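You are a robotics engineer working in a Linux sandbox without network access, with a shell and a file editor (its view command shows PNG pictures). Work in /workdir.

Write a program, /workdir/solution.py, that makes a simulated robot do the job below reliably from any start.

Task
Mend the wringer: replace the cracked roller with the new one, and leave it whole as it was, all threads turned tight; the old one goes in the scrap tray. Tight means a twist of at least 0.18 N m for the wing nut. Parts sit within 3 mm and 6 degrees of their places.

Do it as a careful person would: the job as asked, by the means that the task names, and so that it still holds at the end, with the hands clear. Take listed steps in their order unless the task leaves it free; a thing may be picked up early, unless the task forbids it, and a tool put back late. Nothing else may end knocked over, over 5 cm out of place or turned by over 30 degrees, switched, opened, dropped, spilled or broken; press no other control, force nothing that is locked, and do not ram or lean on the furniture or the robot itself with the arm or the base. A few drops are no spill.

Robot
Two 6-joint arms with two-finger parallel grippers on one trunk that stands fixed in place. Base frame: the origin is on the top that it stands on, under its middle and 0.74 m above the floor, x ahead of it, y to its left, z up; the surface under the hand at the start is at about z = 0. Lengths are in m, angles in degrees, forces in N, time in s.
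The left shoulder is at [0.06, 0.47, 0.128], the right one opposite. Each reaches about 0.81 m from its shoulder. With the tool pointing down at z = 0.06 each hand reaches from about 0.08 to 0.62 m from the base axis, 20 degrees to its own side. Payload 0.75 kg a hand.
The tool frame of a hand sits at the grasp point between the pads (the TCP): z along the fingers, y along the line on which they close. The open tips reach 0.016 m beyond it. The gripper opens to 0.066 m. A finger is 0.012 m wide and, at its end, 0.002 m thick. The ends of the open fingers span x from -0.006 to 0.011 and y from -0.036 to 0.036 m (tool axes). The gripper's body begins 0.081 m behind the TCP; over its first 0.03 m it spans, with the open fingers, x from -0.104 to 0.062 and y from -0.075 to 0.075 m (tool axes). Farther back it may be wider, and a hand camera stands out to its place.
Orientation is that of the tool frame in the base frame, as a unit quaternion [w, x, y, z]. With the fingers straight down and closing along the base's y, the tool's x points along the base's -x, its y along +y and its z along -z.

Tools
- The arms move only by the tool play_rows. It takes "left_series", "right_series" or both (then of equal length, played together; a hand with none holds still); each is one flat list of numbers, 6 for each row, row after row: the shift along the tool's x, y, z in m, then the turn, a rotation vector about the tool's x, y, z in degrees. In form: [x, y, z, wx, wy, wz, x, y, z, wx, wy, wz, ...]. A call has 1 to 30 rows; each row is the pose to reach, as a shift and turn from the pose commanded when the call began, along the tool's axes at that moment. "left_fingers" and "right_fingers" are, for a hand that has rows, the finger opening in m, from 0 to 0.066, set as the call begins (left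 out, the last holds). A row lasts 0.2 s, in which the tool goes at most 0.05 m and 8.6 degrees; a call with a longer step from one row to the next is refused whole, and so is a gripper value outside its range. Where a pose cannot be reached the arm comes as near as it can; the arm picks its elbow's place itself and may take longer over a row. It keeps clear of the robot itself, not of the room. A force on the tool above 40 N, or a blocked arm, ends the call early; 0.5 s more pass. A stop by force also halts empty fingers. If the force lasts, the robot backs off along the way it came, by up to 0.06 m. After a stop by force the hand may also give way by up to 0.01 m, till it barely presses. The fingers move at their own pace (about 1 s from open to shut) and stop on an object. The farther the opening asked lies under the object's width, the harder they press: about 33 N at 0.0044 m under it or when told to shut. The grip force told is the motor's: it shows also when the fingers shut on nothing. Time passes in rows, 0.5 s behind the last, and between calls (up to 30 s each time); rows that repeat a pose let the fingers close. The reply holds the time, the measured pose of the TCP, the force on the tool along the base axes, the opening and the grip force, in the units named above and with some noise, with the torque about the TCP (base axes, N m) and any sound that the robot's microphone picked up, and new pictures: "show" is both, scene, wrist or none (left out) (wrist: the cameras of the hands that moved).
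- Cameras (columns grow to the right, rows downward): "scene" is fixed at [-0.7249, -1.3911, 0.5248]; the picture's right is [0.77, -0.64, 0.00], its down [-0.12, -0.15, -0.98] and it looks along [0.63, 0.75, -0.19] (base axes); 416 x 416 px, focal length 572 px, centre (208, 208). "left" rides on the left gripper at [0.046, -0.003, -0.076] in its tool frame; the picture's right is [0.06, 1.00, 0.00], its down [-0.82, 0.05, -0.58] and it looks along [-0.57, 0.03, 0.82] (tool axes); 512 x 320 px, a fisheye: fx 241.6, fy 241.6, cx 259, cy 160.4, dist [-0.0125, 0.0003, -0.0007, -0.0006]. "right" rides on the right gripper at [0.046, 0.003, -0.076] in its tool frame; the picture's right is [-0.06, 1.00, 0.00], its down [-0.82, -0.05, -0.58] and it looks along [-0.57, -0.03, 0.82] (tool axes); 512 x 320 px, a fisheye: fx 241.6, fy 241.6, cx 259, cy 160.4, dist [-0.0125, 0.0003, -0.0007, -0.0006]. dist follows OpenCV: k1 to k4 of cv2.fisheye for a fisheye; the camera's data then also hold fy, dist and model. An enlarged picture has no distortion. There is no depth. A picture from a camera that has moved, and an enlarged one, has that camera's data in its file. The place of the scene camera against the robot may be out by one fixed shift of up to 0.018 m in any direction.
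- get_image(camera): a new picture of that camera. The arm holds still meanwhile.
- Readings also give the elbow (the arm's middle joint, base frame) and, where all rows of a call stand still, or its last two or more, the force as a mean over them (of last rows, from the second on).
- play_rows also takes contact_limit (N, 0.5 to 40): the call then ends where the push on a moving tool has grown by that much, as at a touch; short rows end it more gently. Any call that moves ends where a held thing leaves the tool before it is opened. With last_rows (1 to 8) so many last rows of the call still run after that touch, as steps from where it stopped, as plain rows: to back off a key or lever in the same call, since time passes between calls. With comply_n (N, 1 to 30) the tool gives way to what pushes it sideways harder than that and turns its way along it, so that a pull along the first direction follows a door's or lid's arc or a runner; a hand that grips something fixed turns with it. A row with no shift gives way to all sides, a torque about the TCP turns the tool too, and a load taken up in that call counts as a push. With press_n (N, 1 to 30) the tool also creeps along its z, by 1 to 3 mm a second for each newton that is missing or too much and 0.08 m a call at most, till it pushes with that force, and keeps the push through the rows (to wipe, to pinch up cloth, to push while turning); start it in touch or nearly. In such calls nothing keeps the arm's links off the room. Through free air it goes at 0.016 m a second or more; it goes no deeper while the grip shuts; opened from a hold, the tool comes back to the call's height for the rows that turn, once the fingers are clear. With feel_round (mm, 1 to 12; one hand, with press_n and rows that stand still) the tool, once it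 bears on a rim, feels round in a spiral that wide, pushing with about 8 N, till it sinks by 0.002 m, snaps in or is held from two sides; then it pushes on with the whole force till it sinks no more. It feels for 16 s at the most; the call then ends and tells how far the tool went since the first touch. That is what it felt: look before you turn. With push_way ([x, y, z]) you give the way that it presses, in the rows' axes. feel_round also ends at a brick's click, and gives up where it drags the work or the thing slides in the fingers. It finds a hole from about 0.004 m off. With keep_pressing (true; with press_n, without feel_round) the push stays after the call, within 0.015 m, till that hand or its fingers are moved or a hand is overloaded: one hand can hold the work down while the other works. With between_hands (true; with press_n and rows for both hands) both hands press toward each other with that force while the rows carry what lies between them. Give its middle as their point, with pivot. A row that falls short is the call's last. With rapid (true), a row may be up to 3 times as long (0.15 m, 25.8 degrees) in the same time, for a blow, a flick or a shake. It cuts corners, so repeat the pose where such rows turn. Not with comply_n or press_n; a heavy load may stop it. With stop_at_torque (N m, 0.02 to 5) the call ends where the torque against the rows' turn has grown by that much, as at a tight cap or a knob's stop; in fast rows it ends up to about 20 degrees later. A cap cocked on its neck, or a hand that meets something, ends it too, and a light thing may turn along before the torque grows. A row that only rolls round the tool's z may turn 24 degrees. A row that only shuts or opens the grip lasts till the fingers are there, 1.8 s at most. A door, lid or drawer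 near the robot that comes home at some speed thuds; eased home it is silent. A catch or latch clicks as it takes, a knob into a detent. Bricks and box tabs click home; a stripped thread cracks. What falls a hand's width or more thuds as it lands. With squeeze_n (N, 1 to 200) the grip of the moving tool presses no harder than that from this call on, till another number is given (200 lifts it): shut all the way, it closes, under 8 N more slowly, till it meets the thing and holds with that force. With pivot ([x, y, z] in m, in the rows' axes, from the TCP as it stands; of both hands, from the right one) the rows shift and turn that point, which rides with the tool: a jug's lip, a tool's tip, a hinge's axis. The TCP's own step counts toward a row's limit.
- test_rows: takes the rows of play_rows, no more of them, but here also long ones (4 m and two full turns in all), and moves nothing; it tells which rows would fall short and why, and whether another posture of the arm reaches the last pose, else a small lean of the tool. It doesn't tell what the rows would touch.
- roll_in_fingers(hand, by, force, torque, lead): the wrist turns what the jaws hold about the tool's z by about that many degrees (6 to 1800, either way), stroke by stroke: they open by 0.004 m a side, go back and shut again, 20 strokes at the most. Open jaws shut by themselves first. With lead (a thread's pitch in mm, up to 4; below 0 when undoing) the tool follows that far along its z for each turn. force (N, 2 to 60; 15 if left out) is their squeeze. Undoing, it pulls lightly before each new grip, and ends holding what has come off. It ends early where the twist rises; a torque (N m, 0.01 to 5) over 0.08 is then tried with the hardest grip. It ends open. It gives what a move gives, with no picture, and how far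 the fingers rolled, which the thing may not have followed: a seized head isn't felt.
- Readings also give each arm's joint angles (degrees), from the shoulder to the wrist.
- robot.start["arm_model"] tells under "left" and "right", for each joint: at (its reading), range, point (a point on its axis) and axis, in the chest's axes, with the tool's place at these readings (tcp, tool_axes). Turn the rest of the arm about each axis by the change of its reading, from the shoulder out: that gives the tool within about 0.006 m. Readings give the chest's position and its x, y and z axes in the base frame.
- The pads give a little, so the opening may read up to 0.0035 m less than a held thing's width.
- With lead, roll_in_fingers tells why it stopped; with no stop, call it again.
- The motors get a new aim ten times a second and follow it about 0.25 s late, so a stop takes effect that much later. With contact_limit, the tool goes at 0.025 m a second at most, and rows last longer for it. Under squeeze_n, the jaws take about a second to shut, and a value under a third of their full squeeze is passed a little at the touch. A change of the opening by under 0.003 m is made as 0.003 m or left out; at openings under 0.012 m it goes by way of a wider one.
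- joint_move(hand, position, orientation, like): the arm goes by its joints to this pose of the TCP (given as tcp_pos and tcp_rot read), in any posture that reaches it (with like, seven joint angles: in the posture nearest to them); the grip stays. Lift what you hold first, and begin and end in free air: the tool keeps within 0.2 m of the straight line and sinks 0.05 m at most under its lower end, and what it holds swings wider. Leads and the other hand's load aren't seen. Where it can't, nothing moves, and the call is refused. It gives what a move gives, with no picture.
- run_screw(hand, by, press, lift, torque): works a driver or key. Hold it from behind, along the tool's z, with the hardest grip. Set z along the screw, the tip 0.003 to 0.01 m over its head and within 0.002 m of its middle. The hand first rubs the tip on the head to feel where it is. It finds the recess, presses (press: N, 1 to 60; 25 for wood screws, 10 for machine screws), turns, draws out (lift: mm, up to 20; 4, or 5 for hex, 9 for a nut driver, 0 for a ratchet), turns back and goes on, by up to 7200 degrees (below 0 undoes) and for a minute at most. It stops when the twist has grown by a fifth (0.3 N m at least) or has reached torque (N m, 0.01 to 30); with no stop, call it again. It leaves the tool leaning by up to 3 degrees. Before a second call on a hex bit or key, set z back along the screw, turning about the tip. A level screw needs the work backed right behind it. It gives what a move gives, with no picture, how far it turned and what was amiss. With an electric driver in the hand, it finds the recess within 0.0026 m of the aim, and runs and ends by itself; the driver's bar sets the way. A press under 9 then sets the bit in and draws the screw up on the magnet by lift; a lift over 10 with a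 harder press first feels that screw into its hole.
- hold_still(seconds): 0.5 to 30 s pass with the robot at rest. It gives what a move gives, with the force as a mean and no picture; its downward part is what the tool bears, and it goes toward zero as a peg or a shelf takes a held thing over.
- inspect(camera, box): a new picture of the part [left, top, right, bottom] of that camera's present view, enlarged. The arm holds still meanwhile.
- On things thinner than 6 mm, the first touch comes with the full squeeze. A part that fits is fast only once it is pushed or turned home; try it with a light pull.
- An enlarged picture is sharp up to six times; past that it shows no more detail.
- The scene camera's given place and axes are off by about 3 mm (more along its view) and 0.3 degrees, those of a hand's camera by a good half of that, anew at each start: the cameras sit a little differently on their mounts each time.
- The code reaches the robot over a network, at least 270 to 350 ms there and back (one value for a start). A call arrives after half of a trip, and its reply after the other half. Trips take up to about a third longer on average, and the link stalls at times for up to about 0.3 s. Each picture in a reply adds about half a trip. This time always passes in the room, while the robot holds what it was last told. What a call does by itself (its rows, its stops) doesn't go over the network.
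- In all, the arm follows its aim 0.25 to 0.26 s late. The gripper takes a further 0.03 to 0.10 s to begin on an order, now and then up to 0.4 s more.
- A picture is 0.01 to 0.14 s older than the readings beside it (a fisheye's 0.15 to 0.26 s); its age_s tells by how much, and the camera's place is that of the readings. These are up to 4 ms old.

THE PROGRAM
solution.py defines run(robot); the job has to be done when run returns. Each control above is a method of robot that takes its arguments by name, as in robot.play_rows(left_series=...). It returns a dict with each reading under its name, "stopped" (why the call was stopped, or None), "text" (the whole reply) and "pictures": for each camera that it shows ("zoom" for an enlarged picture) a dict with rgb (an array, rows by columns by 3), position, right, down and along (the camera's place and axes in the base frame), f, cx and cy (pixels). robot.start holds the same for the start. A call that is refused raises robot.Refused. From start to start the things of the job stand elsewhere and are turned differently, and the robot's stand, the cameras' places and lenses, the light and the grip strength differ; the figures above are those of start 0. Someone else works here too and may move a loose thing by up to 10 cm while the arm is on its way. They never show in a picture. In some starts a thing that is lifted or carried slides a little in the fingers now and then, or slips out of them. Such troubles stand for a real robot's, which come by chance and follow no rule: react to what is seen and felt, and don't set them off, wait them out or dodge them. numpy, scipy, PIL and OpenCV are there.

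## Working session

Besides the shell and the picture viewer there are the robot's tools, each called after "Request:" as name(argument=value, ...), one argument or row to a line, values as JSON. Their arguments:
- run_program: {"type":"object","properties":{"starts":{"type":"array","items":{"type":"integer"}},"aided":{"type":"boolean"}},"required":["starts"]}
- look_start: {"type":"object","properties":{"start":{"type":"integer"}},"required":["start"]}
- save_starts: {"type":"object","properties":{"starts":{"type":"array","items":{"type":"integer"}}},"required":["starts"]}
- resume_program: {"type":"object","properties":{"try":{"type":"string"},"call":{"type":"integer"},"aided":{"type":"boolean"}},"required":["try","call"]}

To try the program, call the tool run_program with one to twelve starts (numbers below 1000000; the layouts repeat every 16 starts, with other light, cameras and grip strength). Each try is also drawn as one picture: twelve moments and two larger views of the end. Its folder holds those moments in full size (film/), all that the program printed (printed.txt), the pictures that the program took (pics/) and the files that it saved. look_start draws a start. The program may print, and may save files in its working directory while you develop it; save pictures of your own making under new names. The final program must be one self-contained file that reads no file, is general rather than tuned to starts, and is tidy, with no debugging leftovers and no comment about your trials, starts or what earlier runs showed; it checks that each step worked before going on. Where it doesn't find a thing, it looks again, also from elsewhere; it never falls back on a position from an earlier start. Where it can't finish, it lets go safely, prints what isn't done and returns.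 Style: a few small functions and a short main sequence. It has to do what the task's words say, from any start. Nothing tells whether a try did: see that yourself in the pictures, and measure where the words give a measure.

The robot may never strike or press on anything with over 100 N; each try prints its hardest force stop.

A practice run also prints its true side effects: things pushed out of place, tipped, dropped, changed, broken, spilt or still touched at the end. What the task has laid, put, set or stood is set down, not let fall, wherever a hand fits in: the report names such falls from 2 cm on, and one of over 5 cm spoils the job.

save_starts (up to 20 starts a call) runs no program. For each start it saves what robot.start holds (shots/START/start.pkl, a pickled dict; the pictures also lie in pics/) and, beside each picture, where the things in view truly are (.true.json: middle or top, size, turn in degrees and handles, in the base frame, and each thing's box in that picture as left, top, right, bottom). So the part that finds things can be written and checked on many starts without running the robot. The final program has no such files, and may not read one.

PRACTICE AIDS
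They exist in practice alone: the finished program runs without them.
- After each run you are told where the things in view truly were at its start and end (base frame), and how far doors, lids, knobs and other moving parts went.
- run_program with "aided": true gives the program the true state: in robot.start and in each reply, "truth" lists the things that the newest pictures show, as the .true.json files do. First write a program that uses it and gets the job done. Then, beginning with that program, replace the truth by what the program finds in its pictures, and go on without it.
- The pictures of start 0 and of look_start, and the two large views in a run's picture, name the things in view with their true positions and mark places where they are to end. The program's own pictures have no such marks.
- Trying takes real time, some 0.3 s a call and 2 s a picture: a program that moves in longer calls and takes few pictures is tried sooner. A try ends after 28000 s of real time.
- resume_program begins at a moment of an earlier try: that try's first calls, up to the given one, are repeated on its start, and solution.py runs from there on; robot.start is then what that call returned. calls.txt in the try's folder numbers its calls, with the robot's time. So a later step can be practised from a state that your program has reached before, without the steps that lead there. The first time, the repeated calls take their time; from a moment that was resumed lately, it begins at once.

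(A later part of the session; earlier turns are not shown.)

```bash
cd /workdir; cat dev/src/g_job.py; cat dev/dbg.py; cat dev/t14.py dev/ed.py dev/build.py
```

```text
# ---------------------------------------------------------------- wing nuts

UNDO, DO_UP = 1, -1


def nut_grip(arm, nut, way):
    """The grip on the hub that leaves the longest stroke that way."""
    middle = arm.bearing(down(nut.T[:3, 3])) - 75 * way
    yaw = middle + wrap(heading(nut.T) + 90 - middle, 180)
    return upright(nut.T[:3, 3] + (0, 0, nut.point[1]), yaw) @ down((nut.point[0], 0, 0))


def take_nut(bench, arm, nut, way):
    """Grips the nut on its stud."""
    height = nut.T[2, 3]
    bench.refit(arm, bench.look(arm), nut, [1.5, 1.5, .3, .3, .3, 20], SPINS)
    nut.T = upright((*nut.T[:2, 3], height), heading(nut.T))
    T = nut_grip(arm, nut, way)
    arm.move(T, step=8)
    arm.settle(T, .8, 2)
    error = gap(arm.tool, T)[:3]  # DEV
    arm.grip(0)
    print('  take', nut.name, '%.1f' % height, round(heading(nut.T)), error, arm.opening)  # DEV
    nut.T = upright((*nut.seat[:2, 3], height), heading(nut.T))
    return abs(arm.opening - nut.width) < 3.5


def stroke(arm, nut, way):
    """Turns the gripped nut by up to half a turn; tells whether it went all the way without coming tight."""
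    start, before, T = arm.command, arm.wrist(arm.tool), nut.T
    angle = min(180, 165 - way * (before - arm.bearing(arm.tool)))
    rows = [start @ twist([0, 0, 0, 0, 0, -way * a]) for a in np.linspace(0, angle, 9 if way == UNDO else 13)[1:]]
    done = arm.play(rows) if way == UNDO else arm.play(rows, stop_at_torque=.25)
    turned = arm.wrist(arm.tool) - before
    nut.T = T @ twist([0, 0, turned / 360 * PITCH, 0, 0, turned])
    print('   stroke %.0f' % turned, arm.value('wrist_torque'), arm.value('contact_force'))  # DEV
    return done


def comes_off(arm):
    """Pulls lightly on the gripped nut; one that is on its thread holds the hand back."""
    start, height = arm.command, arm.tool[2, 3]
    for pull, rise in ((8, .8), (14, 5)):
        if not arm.play([raised(start, pull)] * 2):
            return False
        print('   pull', pull, '%.1f' % (arm.tool[2, 3] - height), arm.value('contact_force'))  # DEV
        if arm.tool[2, 3] - height < rise or arm.value('contact_force')[2] < -8:
            arm.play([start])
            return False
    return True


def wind_back(arm, nut, way):
    """Opens the fingers and turns the hand back over the nut for the next stroke."""
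    arm.grip(60)
    start, angle = raised(arm.command, 10), arm.wrist(nut_grip(arm, nut, way)) - arm.wrist(arm.tool)
    arm.play([start @ twist([0, 0, 0, 0, 0, -a]) for a in (0, angle / 2, angle)])


def unscrew(bench, nut):
    arm = bench.arms[bench.nuts.index(nut)]
    travel(bench, arm, raised(nut_grip(arm, nut, UNDO), 30), opening=60)
    for _ in range(30):
        if take_nut(bench, arm, nut, UNDO):
            stroke(arm, nut, UNDO)
            hold = inv(arm.tool) @ nut.T
            if nut.T[2, 3] > THREAD_START - 1.5 and comes_off(arm):
                nut.T = arm.tool @ hold
                arm.load(nut)
                return put_aside(bench, nut)
        wind_back(arm, nut, UNDO)
    raise Trouble(f'the {nut.name} does not come off')


def start_thread(bench, arm):
    """Gives the nut that rests on its stud a first half turn, and makes sure that the thread has taken it."""
    nut = arm.part
    arm.play([raised(arm.lead(arm.read, arm.q), -2)])
    stroke(arm, nut, DO_UP)
    if comes_off(arm):
        raise Trouble(f'the thread did not take the {nut.name}')
    arm.load(None)
    nut.T = upright((*nut.seat[:2, 3], THREAD_START - PITCH / 2), heading(nut.T))


def screw_on(bench, nut):
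    arm = bench.arms[bench.nuts.index(nut)]
    on_stud = (*nut.seat[:2, 3], THREAD_START)
    bring(bench, nut, [upright(on_stud, arm.bearing(down(on_stud)) + 15)], start_thread)
    stops = 0
    for _ in range(30):
        wind_back(arm, nut, DO_UP)
        if take_nut(bench, arm, nut, DO_UP):
            stops = 0 if stroke(arm, nut, DO_UP) else stops + 1
            if stops == 2 and nut.T[2, 3] < BAR_TOP + 2:
                nut.T[2, 3] = BAR_TOP
                return back_off(arm, 60)
    raise Trouble(f'the {nut.name} does not come tight')


# ---------------------------------------------------------------- the job

def find_wringer(bench, arm):
    """Looks for the wringer, and makes its frame the arm's world."""
    whole = Thing([Solid(s.colour, apply(t.T, s.points)) for t in (bench.frame, bench.bar, bench.old) for s in t.solids],
                  yaws=range(-60, 61, 4))
    for number in range(len(OVERVIEWS)):
        arm.move(overview(arm, number), opening=OPEN)
        view = arm.look()
        fits = [(Fit(view, [whole.at(T)], [], pose(view.tool[:3, 3]), [15, 15, 8, 4, 4, 6], 24), T)
                for T in Evidence([view], [bench.body], (350, 0), (330, 600)).best(whole, 3)]
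        for fit, T in sorted(fits, key=lambda f: -f[0].share):
            print('wringer', arm.name, T[:3, 3], heading(T), fit.T[:3, 3], '%.2f %d' % (fit.share, fit.count))  # DEV
            if fit.share > .6 and fit.count > 300:
                return arm.rebase(inv(upright(T[:3, 3], heading(fit.T))))
    raise Trouble(f'the {arm.name} camera does not find the wringer')


def calibrate(bench, arm):
    """Calibrates the arm by several views of the wringer and of its own fingers."""
    y, known, views, seen = STUD_Y * arm.side, [bench.frame, bench.bar, bench.old], [], 0
    for T in (arm.tool, down((-40, y, 270)), down((0, y, 235), -90 * arm.side), down((0, y, 235), 180), down((0, y, 235))):
        arm.move(T)
        views.append(arm.look())
        seen += arm.calibrate(views[-1], known, bench.nuts + bench.bearings)
        arm.adopt_base()
    if seen < 3:
        raise Trouble(f'the {arm.name} camera does not make out the wringer')
    arm.calibrate_mount(views)


def get_ready(bench):
    """Calibrates the arms on the wringer and finds the loose things."""
    for arm in bench.arms:
        arm.move(overview(arm, 2), opening=OPEN)
    for arm in bench.arms:
        find_wringer(bench, arm)
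        calibrate(bench, arm)
        arm.move(overview(arm, 2))
    bench.body.T = bench.arms[0].base
    views = survey(bench)
    for thing in (Thing(leaflet_shape(), yaws=range(-40, 41, 3)), bench.tray, Thing(cradle_shape()), bench.new):
        if bench.search(thing, views) or bench.search(thing, views + survey(bench)):
            bench.things.append(thing)
    if bench.tray not in bench.things or bench.new not in bench.things:
        raise Trouble('the scrap tray or the new roller is nowhere to be seen')
    bench.bare = Evidence(views, [bench.body], (0, 0), (420, 700))
    bench.bare.level(0, 'table')  # DEV
    bench.bare.maps = []  # DEV
    bench.reserved[bench.bar] = bench.bar.at(parking(bench, bench.bar)[0])


def put_aside(bench, part):
    bring(bench, part, parking(bench, part))


def put_in(bench, part):
    bring(bench, part, part.alike(part.seat))


def scrap(bench, roller):
    for _ in range(4):
        find_again(bench, bench.tray)
        inside = bench.tray.T @ pose([0, 0, 27])
        if norm(gap(roller.T, inside)[:3]) < 35:
            return
        bring(bench, roller, roller.alike(inside))
    raise Trouble(f'the {roller.name} is not in the tray')


def inspect_work(bench):
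    """Takes the hands away, and makes sure that every part is in its place."""
    views = [(arm, view) for arm in bench.arms for view in glance(bench, bench.nuts[bench.arms.index(arm)].T)]
    for part in (bench.new, *bench.bearings, bench.bar, *bench.nuts):
        fits = [Fit(view, [part], bench.others(part), part.T, [2, 2, 2, 1, 1, 10], 6) for _, view in views]
        print('   final', part.name, [(int(f.count), round(float(f.share), 2), (f.T - part.seat)[:3, 3].round(1).tolist()) for f in fits])  # DEV


def steps(bench):
    return [('finding the things', get_ready),
            *((f'taking off the {nut.name}', unscrew, nut) for nut in bench.nuts),
            *((f'taking out the {part.name}', put_aside, part) for part in (bench.bar, *bench.bearings)),
            ('scrapping the cracked roller', scrap, bench.old),
            *((f'putting in the {part.name}', put_in, part) for part in (bench.new, *bench.bearings, bench.bar)),
            *((f'screwing on the {nut.name}', screw_on, nut) for nut in bench.nuts),
            ('checking the work', inspect_work)]


def withdraw(bench, arm):
    """Puts down what the hand still holds, and takes the hand away."""
    if arm.part:
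        with suppress(Trouble):
            set_down(bench, arm, parking(bench, arm.part))
    if arm.part:
        with suppress(Trouble):
            lower(arm, raised(arm.tool, -arm.part.T[2, 3]), arm.part.T[2, 3])
            release(bench, arm)
    with suppress(Trouble):
        if arm.opening < 40:
            back_off(arm, OPEN)
        retire(bench, arm)


def run(robot):
    bench = Bench(robot)
    todo = steps(bench)
    try:
        while todo:
            name, action, *arguments = todo[0]
            action(bench, *arguments)
            print('done:', todo.pop(0)[0])
    except (Trouble, robot.Refused) as trouble:
        print(f'{trouble}; not done:', ', '.join(name for name, *_ in todo))
    for arm in bench.arms:
        withdraw(bench, arm)
"""dev: debugging helpers round sol.py"""
import sol,json,glob,time
from sol import *
from rec import Rec,load,checkpoint,restore
np.set_printoptions(precision=2,suppress=True,linewidth=170)
def draw(view,things,others=(),scale=2):
    im=np.clip(np.exp(view.log)-12,0,255).astype(np.uint8)[...,::-1]
    im=cv2.resize(im,None,fx=scale,fy=scale,interpolation=cv2.INTER_CUBIC)
    if things:
        P,u,N,s=outline(view,things,others)
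        for p,a,b in zip(u,*s): cv2.circle(im,tuple(np.round(((p+.5)*scale-.5)*8).astype(int).tolist()),7,(255,0,255) if a!=b else (0,255,255),-1,cv2.LINE_AA,3)
    return im
def grid(ims,cols,out='/workdir/dev/m.png',h=None):
    H=h or max(i.shape[0] for i in ims)
    ims=[cv2.resize(i,(int(i.shape[1]*H/i.shape[0]),H),interpolation=cv2.INTER_AREA if H<i.shape[0] else cv2.INTER_CUBIC) for i in ims]
    W=max(i.shape[1] for i in ims); ims=[np.pad(i,((0,0),(0,W-i.shape[1]),(0,0))) for i in ims]
    while len(ims)%cols: ims.append(np.zeros_like(ims[0]))
    cv2.imwrite(out,np.vstack([np.hstack(ims[k:k+cols]) for k in range(0,len(ims),cols)]))
def picfile(f):
    p=json.load(open(f+'.json')); p['rgb']=cv2.imread(f+'.png')[...,::-1].copy(); return p
def zoom(robot,cam,base,X,name,half=36):
    u=np.round(View(cam,base).project(np.array(X,float)))
    r=robot.inspect(camera='scene', box=[int(u[0]-half),int(u[1]-half),int(u[0]+half),int(u[1]+half)])
    cv2.imwrite(name+'.png', r['pictures']['zoom']['rgb'][..., ::-1])
def true(robot,base,name,cam='left'):
    return [(apply(base,np.array(t['centre'])*1000),t['yaw'],t.get('tilt')) for t in robot.get_image(camera=cam).get('truth',[]) if t['name']==name]
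def replay(run,ck,lo,hi,src=None):
    """yields (n,arm,view,entry) for hand pictures, with the calibration of a checkpoint"""
    class R:
        def __getattr__(s,k): return lambda **kw: s.r
    rb=Rec.__new__(Rec); rb.r=R(); b=restore(rb,src or run,ck)[0]; fake=R()
    for a in b.arms.values(): a.robot=fake
    for e in load(run):
        if 'left_tcp_pos' in e['r']:
            for a in b.arms.values(): a.reply=e['r']
        if lo<=e['n']<=hi and e['name'] in('get_image','inspect') and e['kw']['camera']!='scene':
            a=b.arms[e['kw']['camera']]; fake.r=e['r']; yield e['n'],a,a.look(e['kw'].get('box')),b
class Dev:
    robot=None; nfit=0
    def fit(s,b,arm,view,thing,fit):
        if s.robot and (fit.share<.6 or not 'nut' in getattr(thing,'name','') or arm.part):
            cv2.imwrite(f'fit_{s.robot.n:04d}.jpg',draw(view,[thing.at(fit.T)],b.around(arm,thing),1.5))
    def trouble(s,b,t):
        print('!! at call',s.robot and s.robot.n,flush=True)
sol.DEV=DEV=Dev()
def drive(robot,resume=None,upto=99,then=None):
    """runs the steps with checkpoints; resume=(run,k)"""
    DEV.robot=robot=Rec(robot); k=0; t=time.time()
    if resume:
        k=resume[1]; b=restore(robot,resume[0],str(k))
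        for a in b.arms: a.reply=robot.start
    else: b=Bench(robot)
    out=open('summary.txt','w')
    import contextlib,sys,traceback
    with open('detail.txt','w',buffering=1) as f, contextlib.redirect_stdout(f):
        try:
            for name,action,*args in steps(b)[k:upto]:
                print('##',k,name); action(b,*args); k+=1; checkpoint(robot,str(k),b)
            if then: then(b)
            for arm in b.arms: retire(b,arm)
        except Exception: traceback.print_exc(file=f)
    L=open('detail.txt').read().splitlines()
    print('reached step',k,'calls',robot.n,'real %.0f s'%(time.time()-t),'cpu %.0f'%time.process_time())
    print(' | '.join([l[:130] for l in L if l and l[0] not in ' #=' and not l.startswith('wringer')][-14:]).replace(' | !! at call',' @'))
class Replay:
    """fake robot: gives the logged replies in order"""
    class Refused(Exception): pass
    def __init__(s,run): s.L=load(run); s.start=s.L[0]['r']; s.k=0; s.n=s.L[0]['n']
    def __getattr__(s,name):
        def call(**kw):
            s.k+=1; e=s.L[s.k]; s.n=e['n']; assert e['name']==name,(e['n'],e['name'],name); return e['r']
        return call
from dbg import *
import sys,io,contextlib
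def resume(run,k):
    rb=Rec.__new__(Rec); rb.r=None; b=restore(rb,run,str(k)); rp=Replay('/workdir/runs/'+run); rp.k=[e['n'] for e in rp.L].index(rb.n)
    last=[e['r'] for e in rp.L[:rp.k+1] if 'left_tcp_pos' in e['r']][-1]
    for a in b.arms: a.robot=rp; a.reply=last
    return b,rp
if __name__=='__main__':
    b,rp=resume('019_start1',7); old=Arm.play; out=[]
    def play(s,cmds,opening=None,**k):
        q0=s.q; r=old(s,cmds,opening,**k)
        if s.name=='left' and len(cmds)>2:
            qn=s.chain.inverse(cmds[-1],s.q); ql=s.chain.inverse(cmds[-2],s.q); qr=s.chain.inverse(s.read,s.q)
            out.append(f"{rp.n} st{s.stretch(s.tool):.0f} moved{(s.q-q0)[1:3]} q-cmd{(qr-ql)[1:3]} q-neutral{(qr-qn)[1:3]} lag{s.lag[1:3]} sag{s.sag[1:3]}")
        return r
    Arm.play=play
    with contextlib.redirect_stdout(io.StringIO()): put_in(b,b.new)
    print('\n'.join(out))
def sub(f,a,b,n=1):
    p='/workdir/dev/src/'+f; s=open(p).read(); assert s.count(a)>=1,(f,a[:60]); assert n==0 or s.count(a)==n,(f,a[:60],s.count(a)); open(p,'w').write(s.replace(a,b))
def between(f,a,b,new):
    p='/workdir/dev/src/'+f; s=open(p).read(); i=s.index(a); j=s.index(b,i) if b else len(s); open(p,'w').write(s[:i]+new+s[j:])
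import glob
s=''.join(open(f).read().rstrip()+'\n\n\n' for f in sorted(glob.glob('/workdir/dev/src/*.py'))).rstrip()+'\n'
open('/workdir/dev/sol.py','w').write(s)
open('/workdir/dev/final.py','w').write(''.join(l for l in s.splitlines(True) if not l.rstrip().endswith('# DEV')))
```

```bash
cd /workdir/runs; for s in 16 31; do echo "=== $s"; awk '/^## 7/{f=1} f' 021_start$s/detail.txt | grep -v '^   cal' | cut -c1-170 | head -48; done
```

```text
=== 16
## 7 putting in the new roller
  plan new roller left shift 1 lean -10 [  5.   9. -55.]
   travel right 14 [[50.0, -334.0, 203.0], [-48.0, -317.0, 300.0]]
   travel left 14 [[-45.0, 435.0, 300.0], [14.0, 233.0, 105.0]]
   fit new roller [-1.24 -0.42  1.59  1.21 -1.73  0.14] 0.99 175
   shut new roller [-0.04 -1.04  0.04  0.18  0.13 -0.  ] 44.8 [0.3 1.1 2. ]
   fit new roller [-0.48  0.27  0.37  0.04  0.01 -0.1 ] 0.96 229
   travel left 14 [[-1.0, 236.0, 225.0], [-120.0, 0.0, 225.0], [0.0, 1.0, 195.0]]
   fit new roller [ 0.42  0.13  0.18  0.04 -0.01 -0.01] 0.96 230
   travel right 14 [[-48.0, -318.0, 301.0], [-15.0, -215.0, 235.0]]
   fit new roller [-0.22  0.36  0.43 -0.38 -0.    0.03] 0.79 81
   fit new roller [-0.36  0.49 -0.04  0.27  0.   -0.09] 0.72 69
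   lower 30.0 [-0.08 -0.05 -0.78] [-1.1  1.3 -7.3]
   lower 22.5 [-0.62  1.54 -3.07] [-3.7  5.2 -9.2]
   lower 15.0 [-0.4   0.7  -0.67] [-3.   5.5 -7.5]
   lower 7.5 [ 1.26 -1.46  1.26] [ 3.8 -7.4 -3.7]
   lower 0.0 [ 0.22 -0.37  2.45] [-1.8  5.5 -6.9]
   lower -3.0 [-0.13 -0.49  4.37] [-0.9  1.5 -3.9]
   lower -5.0 [-0.24 -0.1   6.29] [-3.3  4.6 -5.3]
   lower -7.0 [-0.24 -0.1   8.3 ] [-2.7  3.6 -3.1]
  set down new roller [-0.22 -0.13  1.29 -0.55 -0.55 -0.15]
   fit new roller [-2.84 -2.29  7.13  0.6  -0.    0.05] 0.73 55
  off by [-3.06 -2.41  8.42  0.05 -0.55 -0.1 ]
the new roller did not go home
!! at call 402
   travel left 9 [[2.0, 2.0, 165.0], [2.0, 2.0, 165.0]]
   fit new roller [ 1.68 11.1  -7.31 -0.03 -0.05  0.17] 0.94 224
   fit new roller [ 1.76 -5.96  0.78 -1.73  0.    0.53] 0.44 73
the new roller cannot be made out in the hand
!! at call 408
   travel left 1 [[0.0, -10.0, 136.0], [-0.0, -9.0, 149.0]]
   fit new roller [ 0.89 -0.42 -2.37 -6.8   0.05 -1.29] 0.89 238
   fit new roller [ 0.95 -3.73  0.39 -1.43  0.    0.53] 0.62 78
   fit new roller [-1.79  0.67 -0.03 -0.93 -0.    0.27] 0.46 72
[ -2.  -8. 146.] is out of reach
!! at call 418
the left hand has no clear way
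!! at call 418
the left hand has no clear way
!! at call 418
the left hand has no clear way
!! at call 418
the left hand has no clear way
!! at call 418
the left hand has no clear way
!! at call 418
the left hand has no clear way
!! at call 418
=== 31
## 7 putting in the new roller
  plan new roller left shift 1 lean 0 [  5.   9. -56.]
   travel right 14 [[49.0, -333.0, 201.0], [9.0, -475.0, 300.0]]
   travel left 14 [[2.0, 288.0, 303.0], [-115.0, 192.0, 70.0]]
   fit new roller [-0.54 -0.79  1.94  1.27 -1.9  -1.28] 0.58 175
   shut new roller [-0.43  0.49 -0.1  -0.22  0.16 -0.05] 42.3 [-0.8  0.2  1.2]
   fit new roller [-1.   -0.94  6.11 -1.31  1.9   0.79] 0.95 251
   travel left 14 [[-120.0, 200.0, 225.0], [-1.0, -2.0, 225.0]]
   fit new roller [-0.75  3.16 -0.1   0.17  0.03 -0.01] 0.98 253
   travel right 14 [[10.0, -472.0, 300.0], [-15.0, -215.0, 235.0]]
   fit new roller [ 0.6   0.86  0.5  -0.34  0.   -0.05] 0.74 69
   fit new roller [ 3.28  2.96 -6.55 -0.66 -0.   -0.02] 0.75 68
   lower 30.0 [ 1.08 -1.51  3.57] [ 0.1  0.2 -1.4]
   lower 22.5 [ 1.19 -0.77  4.96] [-0.6  3.7 -2.6]
   lower 15.0 [ 1.31 -0.11  3.78] [-1.2  3.4 -5.4]
   lower 7.5 [ 1.63 -0.6   9.87] [0.  0.2 5.2]
  set down new roller [ 1.61 -0.62 17.29 -0.7  -0.44  0.22]
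   fit new roller [-0.05  9.86  8.09 -0.36 -0.   -0.02] 0.26 50
  off by [ 1.61 -0.62 17.29 -0.7  -0.44  0.22]
the new roller did not go home
!! at call 388
   fit new roller [-0.95 -1.16 -2.93 -6.21  0.1   0.27] 0.42 218
the new roller cannot be made out in the hand
!! at call 390
   fit new roller [-0.82 -1.1  -2.86 -6.09  0.09  0.28] 0.41 218
the new roller cannot be made out in the hand
!! at call 392
the left hand has nowhere to put the new roller
!! at call 392
   fit new roller [-0.84 -1.11 -2.98 -6.28  0.09  0.29] 0.41 220
the new roller cannot be made out in the hand
!! at call 394
   fit new roller [-0.95 -1.16 -3.06 -6.21  0.09  0.26] 0.41 218
the new roller cannot be made out in the hand
!! at call 396
   fit new roller [-0.92 -1.16 -3.1  -6.22  0.09  0.27] 0.42 218
the new roller cannot be made out in the hand
!! at call 398
the left hand has nowhere to put the new roller
!! at call 398
   fit new roller [-0.95 -1.21 -3.21 -6.25  0.09  0.25] 0.42 218
the new roller cannot be made out in the hand
!! at call 400
   fit new roller [-0.84 -1.09 -2.9  -6.24  0.09  0.28] 0.41 219
the new roller cannot be made out in the hand
!! at call 402
   fit new roller [-0.93 -1.18 -3.1  -6.19  0.1   0.27] 0.41 218
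the new roller cannot be made out in the hand
```

```bash
cd /workdir/runs; for s in 23 25 30; do echo "=== $s"; grep -n -m1 -B14 -A12 'slipped' 021_start$s/detail.txt | grep -v -- '-   cal' | cut -c1-170; done
```

```text
=== 23
245-   fit left bearing [ 0.08  2.46 -0.17 -0.02 -0.   -2.26] 0.87 75
246-== checkpoint 5 at call 311
247-## 5 taking out the right bearing
248-  plan right bearing right shift 2 lean 0 [0. 0. 0.]
249-   travel left 14 [[-34.0, 388.0, 103.0], [-48.0, 436.0, 300.0]]
250-   travel right 14 [[-52.0, -319.0, 298.0], [0.0, -129.0, 196.0]]
252-   shut right bearing [ 0.55 -0.03  0.67 -0.16  0.03  0.2 ] 16.5 [-0.3 -0.4 -0.6]
254-   fit right bearing [-0.53  1.68 -0.2   1.13  0.16 -2.56] 0.78 112
255-   fit right bearing [-1.04 -0.85  0.55 -0.26  0.34  1.5 ] 0.59 315
256-   travel right 14 [[2.0, -129.0, 255.0], [121.0, -217.0, 255.0]]
257-   STOP stopped in row 26 (right hand): the held thing left the tool; the commanded pose is now the measured one
258:the right bearing has slipped out of the fingers
259-!! at call 323
260-   travel right 14 [[123.0, -219.0, 67.0], [122.0, -221.0, 200.0]]
262-   travel right 14 [[121.0, -222.0, 198.0], [122.0, -221.0, 200.0]]
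264-     try [ 122.27 -221.48   19.84] -1 [(58, 0.0), (55, 0.0)]
265-     try [   0.  -131.5  104. ] 0 [(0, 0.0), (1, 0.05)]
266-     try [ 166.27 -253.48    0.  ] -60 [(51, 0.35), (56, 0.59)]
267-     try [ 166.27 -257.48    0.  ] 40 [(55, 0.53), (47, 0.51)]
268-     try [ 166.27 -253.48    0.  ] 25 [(48, 0.38), (50, 0.52)]
269-     try [ -41.73 -201.48    0.  ] -45 [(0, 0.0), (45, 0.27)]
270-     try [ 166.27 -253.48    0.  ] 5 [(46, 0.39), (37, 0.35)]
=== 25
187-   pull 8 0.2 [  1.4   1.6 -12.6]
189-   fit right wing nut [-0.28 -0.1   0.01 -0.01 -0.01 -0.3 ] 0.81 91
190-  take right wing nut 179.8 174 [0.77 0.54 0.17] 17.1
191-   stroke 179 [ 0.05  0.04 -0.08] [ 0.5  2.  -0.8]
192-   pull 8 0.1 [  1.    2.2 -14.2]
194-   fit right wing nut [-0.18  0.01  0.02 -0.02  0.   -0.01] 0.84 91
195-  take right wing nut 180.5 -8 [ 0.62  0.78 -0.09] 17.1
196-   stroke 179 [-0.02  0.06 -0.06] [1.7 2.8 0.2]
197-   pull 8 3.6 [-1.7 -1.2 -3.1]
198-   pull 14 9.4 [-0.9 -0.4 -3.8]
199-   travel right 14 [[-2.0, -162.0, 225.0], [-20.0, -460.0, 90.0]]
200-   STOP stopped in row 11 (right hand): the held thing left the tool; the commanded pose is now the measured one
201:the right wing nut has slipped out of the fingers
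202-!! at call 250
203-   travel left 14 [[-161.0, 268.0, 67.0], [-48.0, 436.0, 299.0]]
204-   travel right 14 [[-8.0, -258.0, 181.0], [-9.0, -258.0, 250.0]]
206-   travel right 14 [[-9.0, -259.0, 248.0], [-9.0, -258.0, 250.0]]
208-     try [  -8.52 -257.94  162.78] 116 [(70, 0.14), (64, 0.03)]
209-     try [   0.  -160.   180.7] 0 [(57, 0.23), (55, 0.13)]
210-     try [   0.  -160.   180.7] 20 [(59, 0.05), (53, 0.06)]
211-     try [   0.  -160.   180.7] 40 [(61, 0.05), (52, 0.23)]
212-     try [   0.  -160.   180.7] 60 [(60, 0.02), (55, 0.13)]
213-     try [   0.  -160.   180.7] 80 [(60, 0.02), (52, 0.12)]
=== 30
449-   fit pressure bar [ 1.08 -0.1   0.05 -0.06  0.01 -0.24] 0.92 208
450-== checkpoint 11 at call 534
451-## 11 screwing on the left wing nut
452-  plan left wing nut left shift 1 lean 0 [-0. -0.  0.]
453-   travel right 14 [[5.0, -16.0, 223.0], [-45.0, -373.0, 301.0]]
454-   travel left 14 [[-14.0, 213.0, 266.0], [-59.0, 358.0, 64.0]]
456-   fit left wing nut [-0.38  0.42 -0.12  0.    0.   -0.12] 1.00 88
457-   shut left wing nut [ 2.06 -1.5   0.98 -0.49 -0.47 -0.07] 16.8 [ 0.4 -0.3 -0.4]
459-   fit left wing nut [-0.32 -0.64  0.76  0.19  0.08  0.05] 0.88 113
460-   fit left wing nut [-0.14 -0.24  0.74  0.12 -0.05 -0.08] 0.64 298
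461-   travel left 14 [[-56.0, 356.0, 225.0], [1.0, 160.0, 225.0]]
462-   STOP stopped in row 6 (left hand): the held thing left the tool; the commanded pose is now the measured one
463:the left wing nut has slipped out of the fingers
464-!! at call 548
465-   travel left 14 [[-58.0, 357.0, 150.0], [-58.0, 356.0, 200.0]]
467-   travel left 14 [[-57.0, 358.0, 200.0], [-58.0, 356.0, 200.0]]
469-     try [-57.85 355.91 111.82] 0 [(75, 0.04), (68, 0.07)]
470-     try [  0.  160.  180.7] 0 [(20, 0.15), (1, 0.05)]
471-     try [  0.  160.  180.7] 20 [(29, 0.31), (0, 0.0)]
472-     try [  0.  160.  180.7] 40 [(23, 0.39), (0, 0.0)]
473-     try [  0.  160.  180.7] 60 [(23, 0.48), (0, 0.0)]
474-     try [  0.  160.  180.7] 80 [(25, 0.04), (0, 0.0)]
475-     try [  0.  160.  180.7] 100 [(28, 0.25), (0, 0.0)]
```

```bash
cd /workdir/runs; ls 021_start25 | grep -v '^fit_' ; cat 021_start25/printed.txt | cut -c1-600; ls 021_start25/film; grep -n -i 'slip\|left the tool' 0*/detail.txt 0*/printed.txt | cut -c1-150 | grep -v printed
```

```text
calls.txt
ck_1.pkl
ck_2.pkl
detail.txt
film
film.png
log.pkl
pics
printed.txt
solution.py
summary.txt
reached step 2 calls 267 real 547 s cpu 46
the left hand was stopped on its way @ 144 | the right wing nut has slipped out of the fingers @ 250 | Traceback (most recent call last): | sol.Lost: the right wing nut has slipped out of the fingers | During handling of the above exception, another exception occurred: | Traceback (most recent call last): | sol.Trouble: the right wing nut is nowhere to be seen
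00_0s.png
01_25s.png
02_45s.png
03_75s.png
04_124s.png
05_157s.png
06_187s.png
07_235s.png
08_293s.png
09_363s.png
10_425s.png
11_523s.png
020_start18/detail.txt:153:   STOP stopped in row 4 (right hand): the held thing left the tool; the commanded pose is now the measured one
020_start19/detail.txt:151:   STOP stopped in row 2 (right hand): the held thing left the tool; the commanded pose is now the measured one
020_start19/detail.txt:153:   STOP stopped in row 6 (right hand): the held thing left the tool; the commanded pose is now the measured one
020_start19/detail.txt:171:    raise Lost(f'the {part.name} has slipped out of the fingers')
020_start19/detail.txt:172:sol.Lost: the right wing nut has slipped out of the fingers
020_start23/detail.txt:237:   STOP stopped in row 6 (right hand): the held thing left the tool; the commanded pose is now the measured one
020_start23/detail.txt:238:the cracked roller has slipped out of the fingers
020_start26/detail.txt:154:   STOP stopped in row 2 (right hand): the held thing left the tool; the commanded pose is now the measured one
020_start26/detail.txt:156:   STOP stopped in row 6 (right hand): the held thing left the tool; the commanded pose is now the measured one
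020_start26/detail.txt:174:    raise Lost(f'the {part.name} has slipped out of the fingers')
020_start26/detail.txt:175:sol.Lost: the right wing nut has slipped out of the fingers
020_start30/detail.txt:94:   STOP stopped in row 6 (left hand): the held thing left the tool; the commanded pose is now the measured one
020_start30/detail.txt:95:the left wing nut has slipped out of the fingers
020_start30/detail.txt:140:    raise Lost(f'the {part.name} has slipped out of the fingers')
020_start30/detail.txt:141:sol.Lost: the left wing nut has slipped out of the fingers
021_start20/detail.txt:125:   STOP stopped in row 6 (left hand): the held thing left the tool; the commanded pose is now the measured one
021_start23/detail.txt:257:   STOP stopped in row 26 (right hand): the held thing left the tool; the commanded pose is now the measured one
021_start23/detail.txt:258:the right bearing has slipped out of the fingers
021_start25/detail.txt:128:   STOP stopped in row 7 (left hand): the held thing left the tool; the commanded pose is now the measured one
021_start25/detail.txt:200:   STOP stopped in row 11 (right hand): the held thing left the tool; the commanded pose is now the measured one
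021_start25/detail.txt:201:the right wing nut has slipped out of the fingers
021_start25/detail.txt:265:    raise Lost(f'the {part.name} has slipped out of the fingers')
021_start25/detail.txt:266:sol.Lost: the right wing nut has slipped out of the fingers
021_start26/detail.txt:418:   STOP stopped in row 8 (right hand): the held thing left the tool; the commanded pose is now the measured one
021_start26/detail.txt:419:the pressure bar has slipped out of the fingers
021_start30/detail.txt:462:   STOP stopped in row 6 (left hand): the held thing left the tool; the commanded pose is now the measured one
021_start30/detail.txt:463:the left wing nut has slipped out of the fingers
```

```bash
cd /workdir; cat dev/rec.py dev/show.py dev/mont.py; for s in 20 22 26 27 28; do echo == $s; grep '   final' runs/021_start$s/detail.txt | cut -c1-260; done
```

```text
"""dev only: wraps the robot, logs each call and reply (pictures as png bytes)"""
import pickle, cv2, numpy as np
def pack(r):
    r=dict(r); P={}
    for c,p in r.get('pictures',{}).items():
        p=dict(p); p['png']=cv2.imencode('.jpg',p.pop('rgb')[...,::-1],[cv2.IMWRITE_JPEG_QUALITY,97,cv2.IMWRITE_JPEG_SAMPLING_FACTOR,cv2.IMWRITE_JPEG_SAMPLING_FACTOR_444])[1].tobytes(); P[c]=p
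    r['pictures']=P; return r
def unpack(r):
    for c,p in r.get('pictures',{}).items():
        if 'png' in p: p['rgb']=cv2.imdecode(np.frombuffer(p.pop('png'),np.uint8),1)[...,::-1].copy()
    return r
class Rec:
    def __init__(s,robot):
        s.r=robot; s.start=robot.start; s.Refused=robot.Refused; s.f=open('log.pkl','wb'); s.n=0; s.tag=''
        s.put('start',{},robot.start)
    def put(s,name,kw,r):
        pickle.dump(dict(n=s.n,name=name,kw=kw,tag=s.tag,r=pack(r)),s.f); s.f.flush()
    def __getattr__(s,name):
        def call(**kw):
            s.n+=1
            try: r=getattr(s.r,name)(**kw)
            except s.Refused as e:
                s.put(name,kw,{'refused':str(e)}); raise
            s.put(name,kw,r); return r
        return call
def load(run,pics=True):
    import glob
    d=run if '/' in run else sorted(glob.glob(f'/workdir/runs/{run}*'))[-1]
    f=open(d+'/log.pkl','rb'); out=[]
    while True:
        try: e=pickle.load(f)
        except Exception: break
        if pics: unpack(e['r'])
        out.append(e)
    return out
class _P(pickle.Pickler):
    def persistent_id(s,o): return 'robot' if isinstance(o,Rec) else None
def checkpoint(robot,name,state):
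    with open(f'ck_{name}.pkl','wb') as f: _P(f).dump((robot.n,state))
    print(f'== checkpoint {name} at call {robot.n}',flush=True)
def restore(robot,run,name):
    import glob
    class U(pickle.Unpickler):
        def persistent_load(s,p): return robot
    d=sorted(glob.glob(f'/workdir/runs/{run}*'))[0]
    robot.n,state=U(open(f'{d}/ck_{name}.pkl','rb')).load(); return state
def scene_zoom(robot,pic,X,name,half=36):
    d=np.array(X)-pic['position']; z=d@pic['along']; u=np.round([pic['cx']+pic['f']*(d@pic['right'])/z, pic['cy']+pic['f']*(d@pic['down'])/z])
    r=robot.inspect(camera='scene', box=[int(u[0]-half),int(u[1]-half),int(u[0]+half),int(u[1]+half)])
    cv2.imwrite(name+'.png', r['pictures']['zoom']['rgb'][..., ::-1])
import sys
from rec import load
from kin import *
np.set_printoptions(precision=1,suppress=True,linewidth=200)
L=load(sys.argv[1],False); a,b=int(sys.argv[2]),int(sys.argv[3])
for e in L:
    if a<=e['n']<=b:
        r=e['r']; kw=e['kw']; s=f"{e['n']} {e['name']}"
        for h in('left','right'):
            if (h+'_series' in kw or kw.get('hand')==h) and h+'_tcp_pos' in r:
                ser=np.array(kw.get(h+'_series',[0]*6)).reshape(-1,6)
                s+=f" {h[0]} n{len(ser)} {ser[-1]*[1e3,1e3,1e3,1,1,1]} f{kw.get(h+'_fingers','')} -> {np.array(r[h+'_tcp_pos'])*1000} q{np.array(r[h+'_joint angles'])[[0,1,3,4,5,6]]} F{np.array(r[h+'_contact_force'])} M{r[h+'_wrist_torque']} w{r[h+'_grip_width']} t{r['clock']}"
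        print(s,(r.get('stopped') or '')[:70],r.get('refused',''))
import sys,cv2,numpy as np
def mont(files,out,cols=3,h=None):
    ims=[cv2.imread(f) for f in files]
    H=h or max(i.shape[0] for i in ims)
    ims=[cv2.resize(i,(int(i.shape[1]*H/i.shape[0]),H),interpolation=cv2.INTER_CUBIC if H>i.shape[0] else cv2.INTER_AREA) for i in ims]
    W=max(i.shape[1] for i in ims)
    for i,f in zip(ims,files): cv2.putText(i,f.split('/')[-1][:-4],(3,14),0,0.5,(0,255,255),1)
    ims=[np.pad(i,((0,0),(0,W-i.shape[1]),(0,0))) for i in ims]
    while len(ims)%cols: ims.append(np.zeros_like(ims[0]))
    cv2.imwrite(out,np.vstack([np.hstack(ims[k:k+cols]) for k in range(0,len(ims),cols)]))
if __name__=='__main__':
    mont(sys.argv[3:],'/workdir/dev/m.png',int(sys.argv[1]),int(sys.argv[2]) or None)
== 20
   final new roller [(21, 1.0, [0.4, -0.7, -1.1]), (52, 0.6, [-1.5, -0.7, -1.2]), (55, 0.6, [-2.0, -1.0, -1.2]), (0, 0.0, [0.4, -0.7, -1.1])]
   final left bearing [(0, 0.0, [0.2, -0.7, -0.5]), (0, 0.0, [0.2, -0.7, -0.5]), (0, 0.0, [0.2, -0.7, -0.5]), (0, 0.0, [0.2, -0.7, -0.5])]
   final right bearing [(0, 0.0, [0.0, 0.7, 0.2]), (0, 0.0, [0.0, 0.7, 0.2]), (0, 0.0, [0.0, 0.7, 0.2]), (0, 0.0, [0.0, 0.7, 0.2])]
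   final pressure bar [(174, 0.74, [0.4, 0.6, -0.7]), (219, 0.8, [0.7, 0.9, -1.1]), (175, 0.74, [0.5, 0.8, -0.9]), (151, 0.72, [0.4, 1.1, -0.8])]
   final left wing nut [(56, 0.12, [0.1, -0.4, 0.1]), (70, 0.31, [-0.2, -0.3, -0.2]), (27, 0.07, [-0.1, -0.1, -0.2]), (34, 0.47, [0.0, -0.0, -0.0])]
   final right wing nut [(30, 0.37, [-0.2, 0.1, -0.1]), (29, 0.28, [-0.0, 0.2, -0.4]), (56, 0.39, [-0.4, -0.2, -0.1]), (72, 0.32, [-0.1, -0.1, -0.2])]
== 22
   final new roller [(42, 1.0, [-0.3, 1.3, 0.4]), (56, 0.68, [-2.1, 2.0, 0.1]), (46, 0.63, [-2.7, 1.3, 0.4]), (42, 1.0, [-0.5, 1.2, 0.4])]
   final left bearing [(0, 0.0, [0.2, -0.7, 0.5]), (1, 0.0, [0.2, -0.6, 0.5]), (0, 0.0, [0.2, -0.7, 0.5]), (0, 0.0, [0.2, -0.7, 0.5])]
   final right bearing [(0, 0.0, [0.7, 0.4, 0.3]), (0, 0.0, [0.7, 0.4, 0.3]), (4, 0.05, [0.9, -0.0, 0.3]), (0, 0.0, [0.7, 0.4, 0.3])]
   final pressure bar [(176, 0.88, [0.8, 0.2, -0.7]), (219, 0.82, [0.9, 0.2, -1.0]), (155, 0.93, [1.2, 0.2, -0.8]), (157, 0.92, [1.2, 0.4, -0.9])]
   final left wing nut [(58, 0.09, [-0.5, -0.1, 0.0]), (70, 0.3, [-0.4, -0.1, -0.2]), (0, 0.0, [0.0, 0.0, 0.0]), (38, 0.47, [-0.2, 0.0, 0.0])]
   final right wing nut [(30, 0.33, [0.0, 0.1, -0.1]), (34, 0.38, [-0.0, 0.3, -0.4]), (53, 0.38, [-0.3, -0.2, -0.1]), (71, 0.32, [-0.1, -0.3, -0.1])]
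== 26
   final new roller [(45, 0.98, [0.2, -0.8, 1.7]), (45, 0.69, [-1.6, -0.7, 1.5]), (47, 0.74, [-2.7, -1.0, 1.6]), (0, 0.0, [-0.2, -1.0, 1.8])]
   final left bearing [(0, 0.0, [1.3, -0.5, -0.2]), (0, 0.0, [1.3, -0.5, -0.2]), (0, 0.0, [1.3, -0.5, -0.2]), (0, 0.0, [1.3, -0.5, -0.2])]
   final right bearing [(0, 0.0, [0.7, 1.0, 0.6]), (0, 0.0, [0.7, 1.0, 0.6]), (2, 0.0, [0.7, 0.9, 0.6]), (0, 0.0, [0.7, 1.0, 0.6])]
   final pressure bar [(186, 0.87, [-0.4, 1.0, -0.8]), (229, 0.79, [-0.1, 1.0, -1.6]), (149, 0.95, [-0.4, 1.2, -1.1]), (149, 0.99, [-0.4, 1.4, -0.9])]
   final left wing nut [(60, 0.17, [-0.2, -0.7, 0.1]), (60, 0.45, [0.0, 0.1, -0.1]), (0, 0.0, [0.0, 0.0, 0.0]), (36, 0.36, [-0.1, 0.1, 0.2])]
   final right wing nut [(25, 0.24, [0.1, -0.1, 0.1]), (23, 0.3, [0.0, 0.1, -0.1]), (60, 0.3, [-0.2, 0.3, -0.1]), (73, 0.34, [-0.1, 0.1, 0.0])]
== 27
   final new roller [(40, 1.0, [0.3, 0.2, 0.2]), (44, 0.66, [-1.5, 0.5, -0.2]), (57, 0.63, [-2.5, -0.3, 0.1]), (28, 1.0, [-0.5, 0.1, 0.3])]
   final left bearing [(0, 0.0, [0.0, -0.0, -0.1]), (0, 0.0, [0.0, -0.0, -0.1]), (0, 0.0, [0.0, -0.0, -0.1]), (0, 0.0, [0.0, -0.0, -0.1])]
   final right bearing [(0, 0.0, [0.4, 0.8, -0.2]), (0, 0.0, [0.4, 0.8, -0.2]), (2, 0.0, [0.4, 0.7, -0.2]), (0, 0.0, [0.4, 0.8, -0.2])]
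   final pressure bar [(230, 0.91, [-0.4, 0.8, -1.0]), (186, 0.66, [-0.2, 0.7, -1.1]), (142, 0.93, [-0.4, 1.0, -0.3]), (148, 0.84, [-0.5, 1.1, -0.2])]
   final left wing nut [(54, 0.11, [0.2, -0.0, -0.0]), (57, 0.33, [0.3, 0.1, 0.1]), (0, 0.0, [0.0, 0.0, 0.0]), (34, 0.41, [-0.1, 0.1, 0.3])]
   final right wing nut [(27, 0.33, [0.4, 0.0, -0.1]), (24, 0.0, [0.0, -0.0, 0.0]), (56, 0.38, [-0.0, 0.1, 0.1]), (72, 0.36, [-0.3, -0.0, -0.2])]
== 28
   final new roller [(43, 0.98, [0.8, -1.8, 0.4]), (45, 0.8, [-1.2, -1.5, -0.0]), (43, 0.7, [-1.9, -2.7, 0.3]), (0, 0.0, [0.1, -1.8, 0.4])]
   final left bearing [(0, 0.0, [0.4, -0.1, -0.4]), (0, 0.0, [0.4, -0.1, -0.4]), (0, 0.0, [0.4, -0.1, -0.4]), (0, 0.0, [0.4, -0.1, -0.4])]
   final right bearing [(0, 0.0, [-0.2, 0.6, 0.2]), (0, 0.0, [-0.2, 0.6, 0.2]), (1, 0.0, [-0.2, 0.6, 0.2]), (0, 0.0, [-0.2, 0.6, 0.2])]
   final pressure bar [(180, 0.83, [-0.3, 0.7, -0.8]), (237, 0.81, [-0.3, 0.8, -1.0]), (149, 0.93, [-0.5, 1.0, -0.6]), (150, 0.97, [-0.4, 1.1, 0.1])]
   final left wing nut [(56, 0.09, [-0.3, -0.0, 0.0]), (65, 0.34, [0.0, -0.3, -0.2]), (0, 0.0, [-0.0, 0.0, 0.0]), (32, 0.47, [0.1, 0.2, 0.4])]
   final right wing nut [(30, 0.33, [0.2, 0.1, -0.2]), (26, 0.42, [0.2, 0.4, -0.7]), (55, 0.36, [-0.4, -0.2, -0.1]), (68, 0.37, [-0.2, -0.3, -0.2])]
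```

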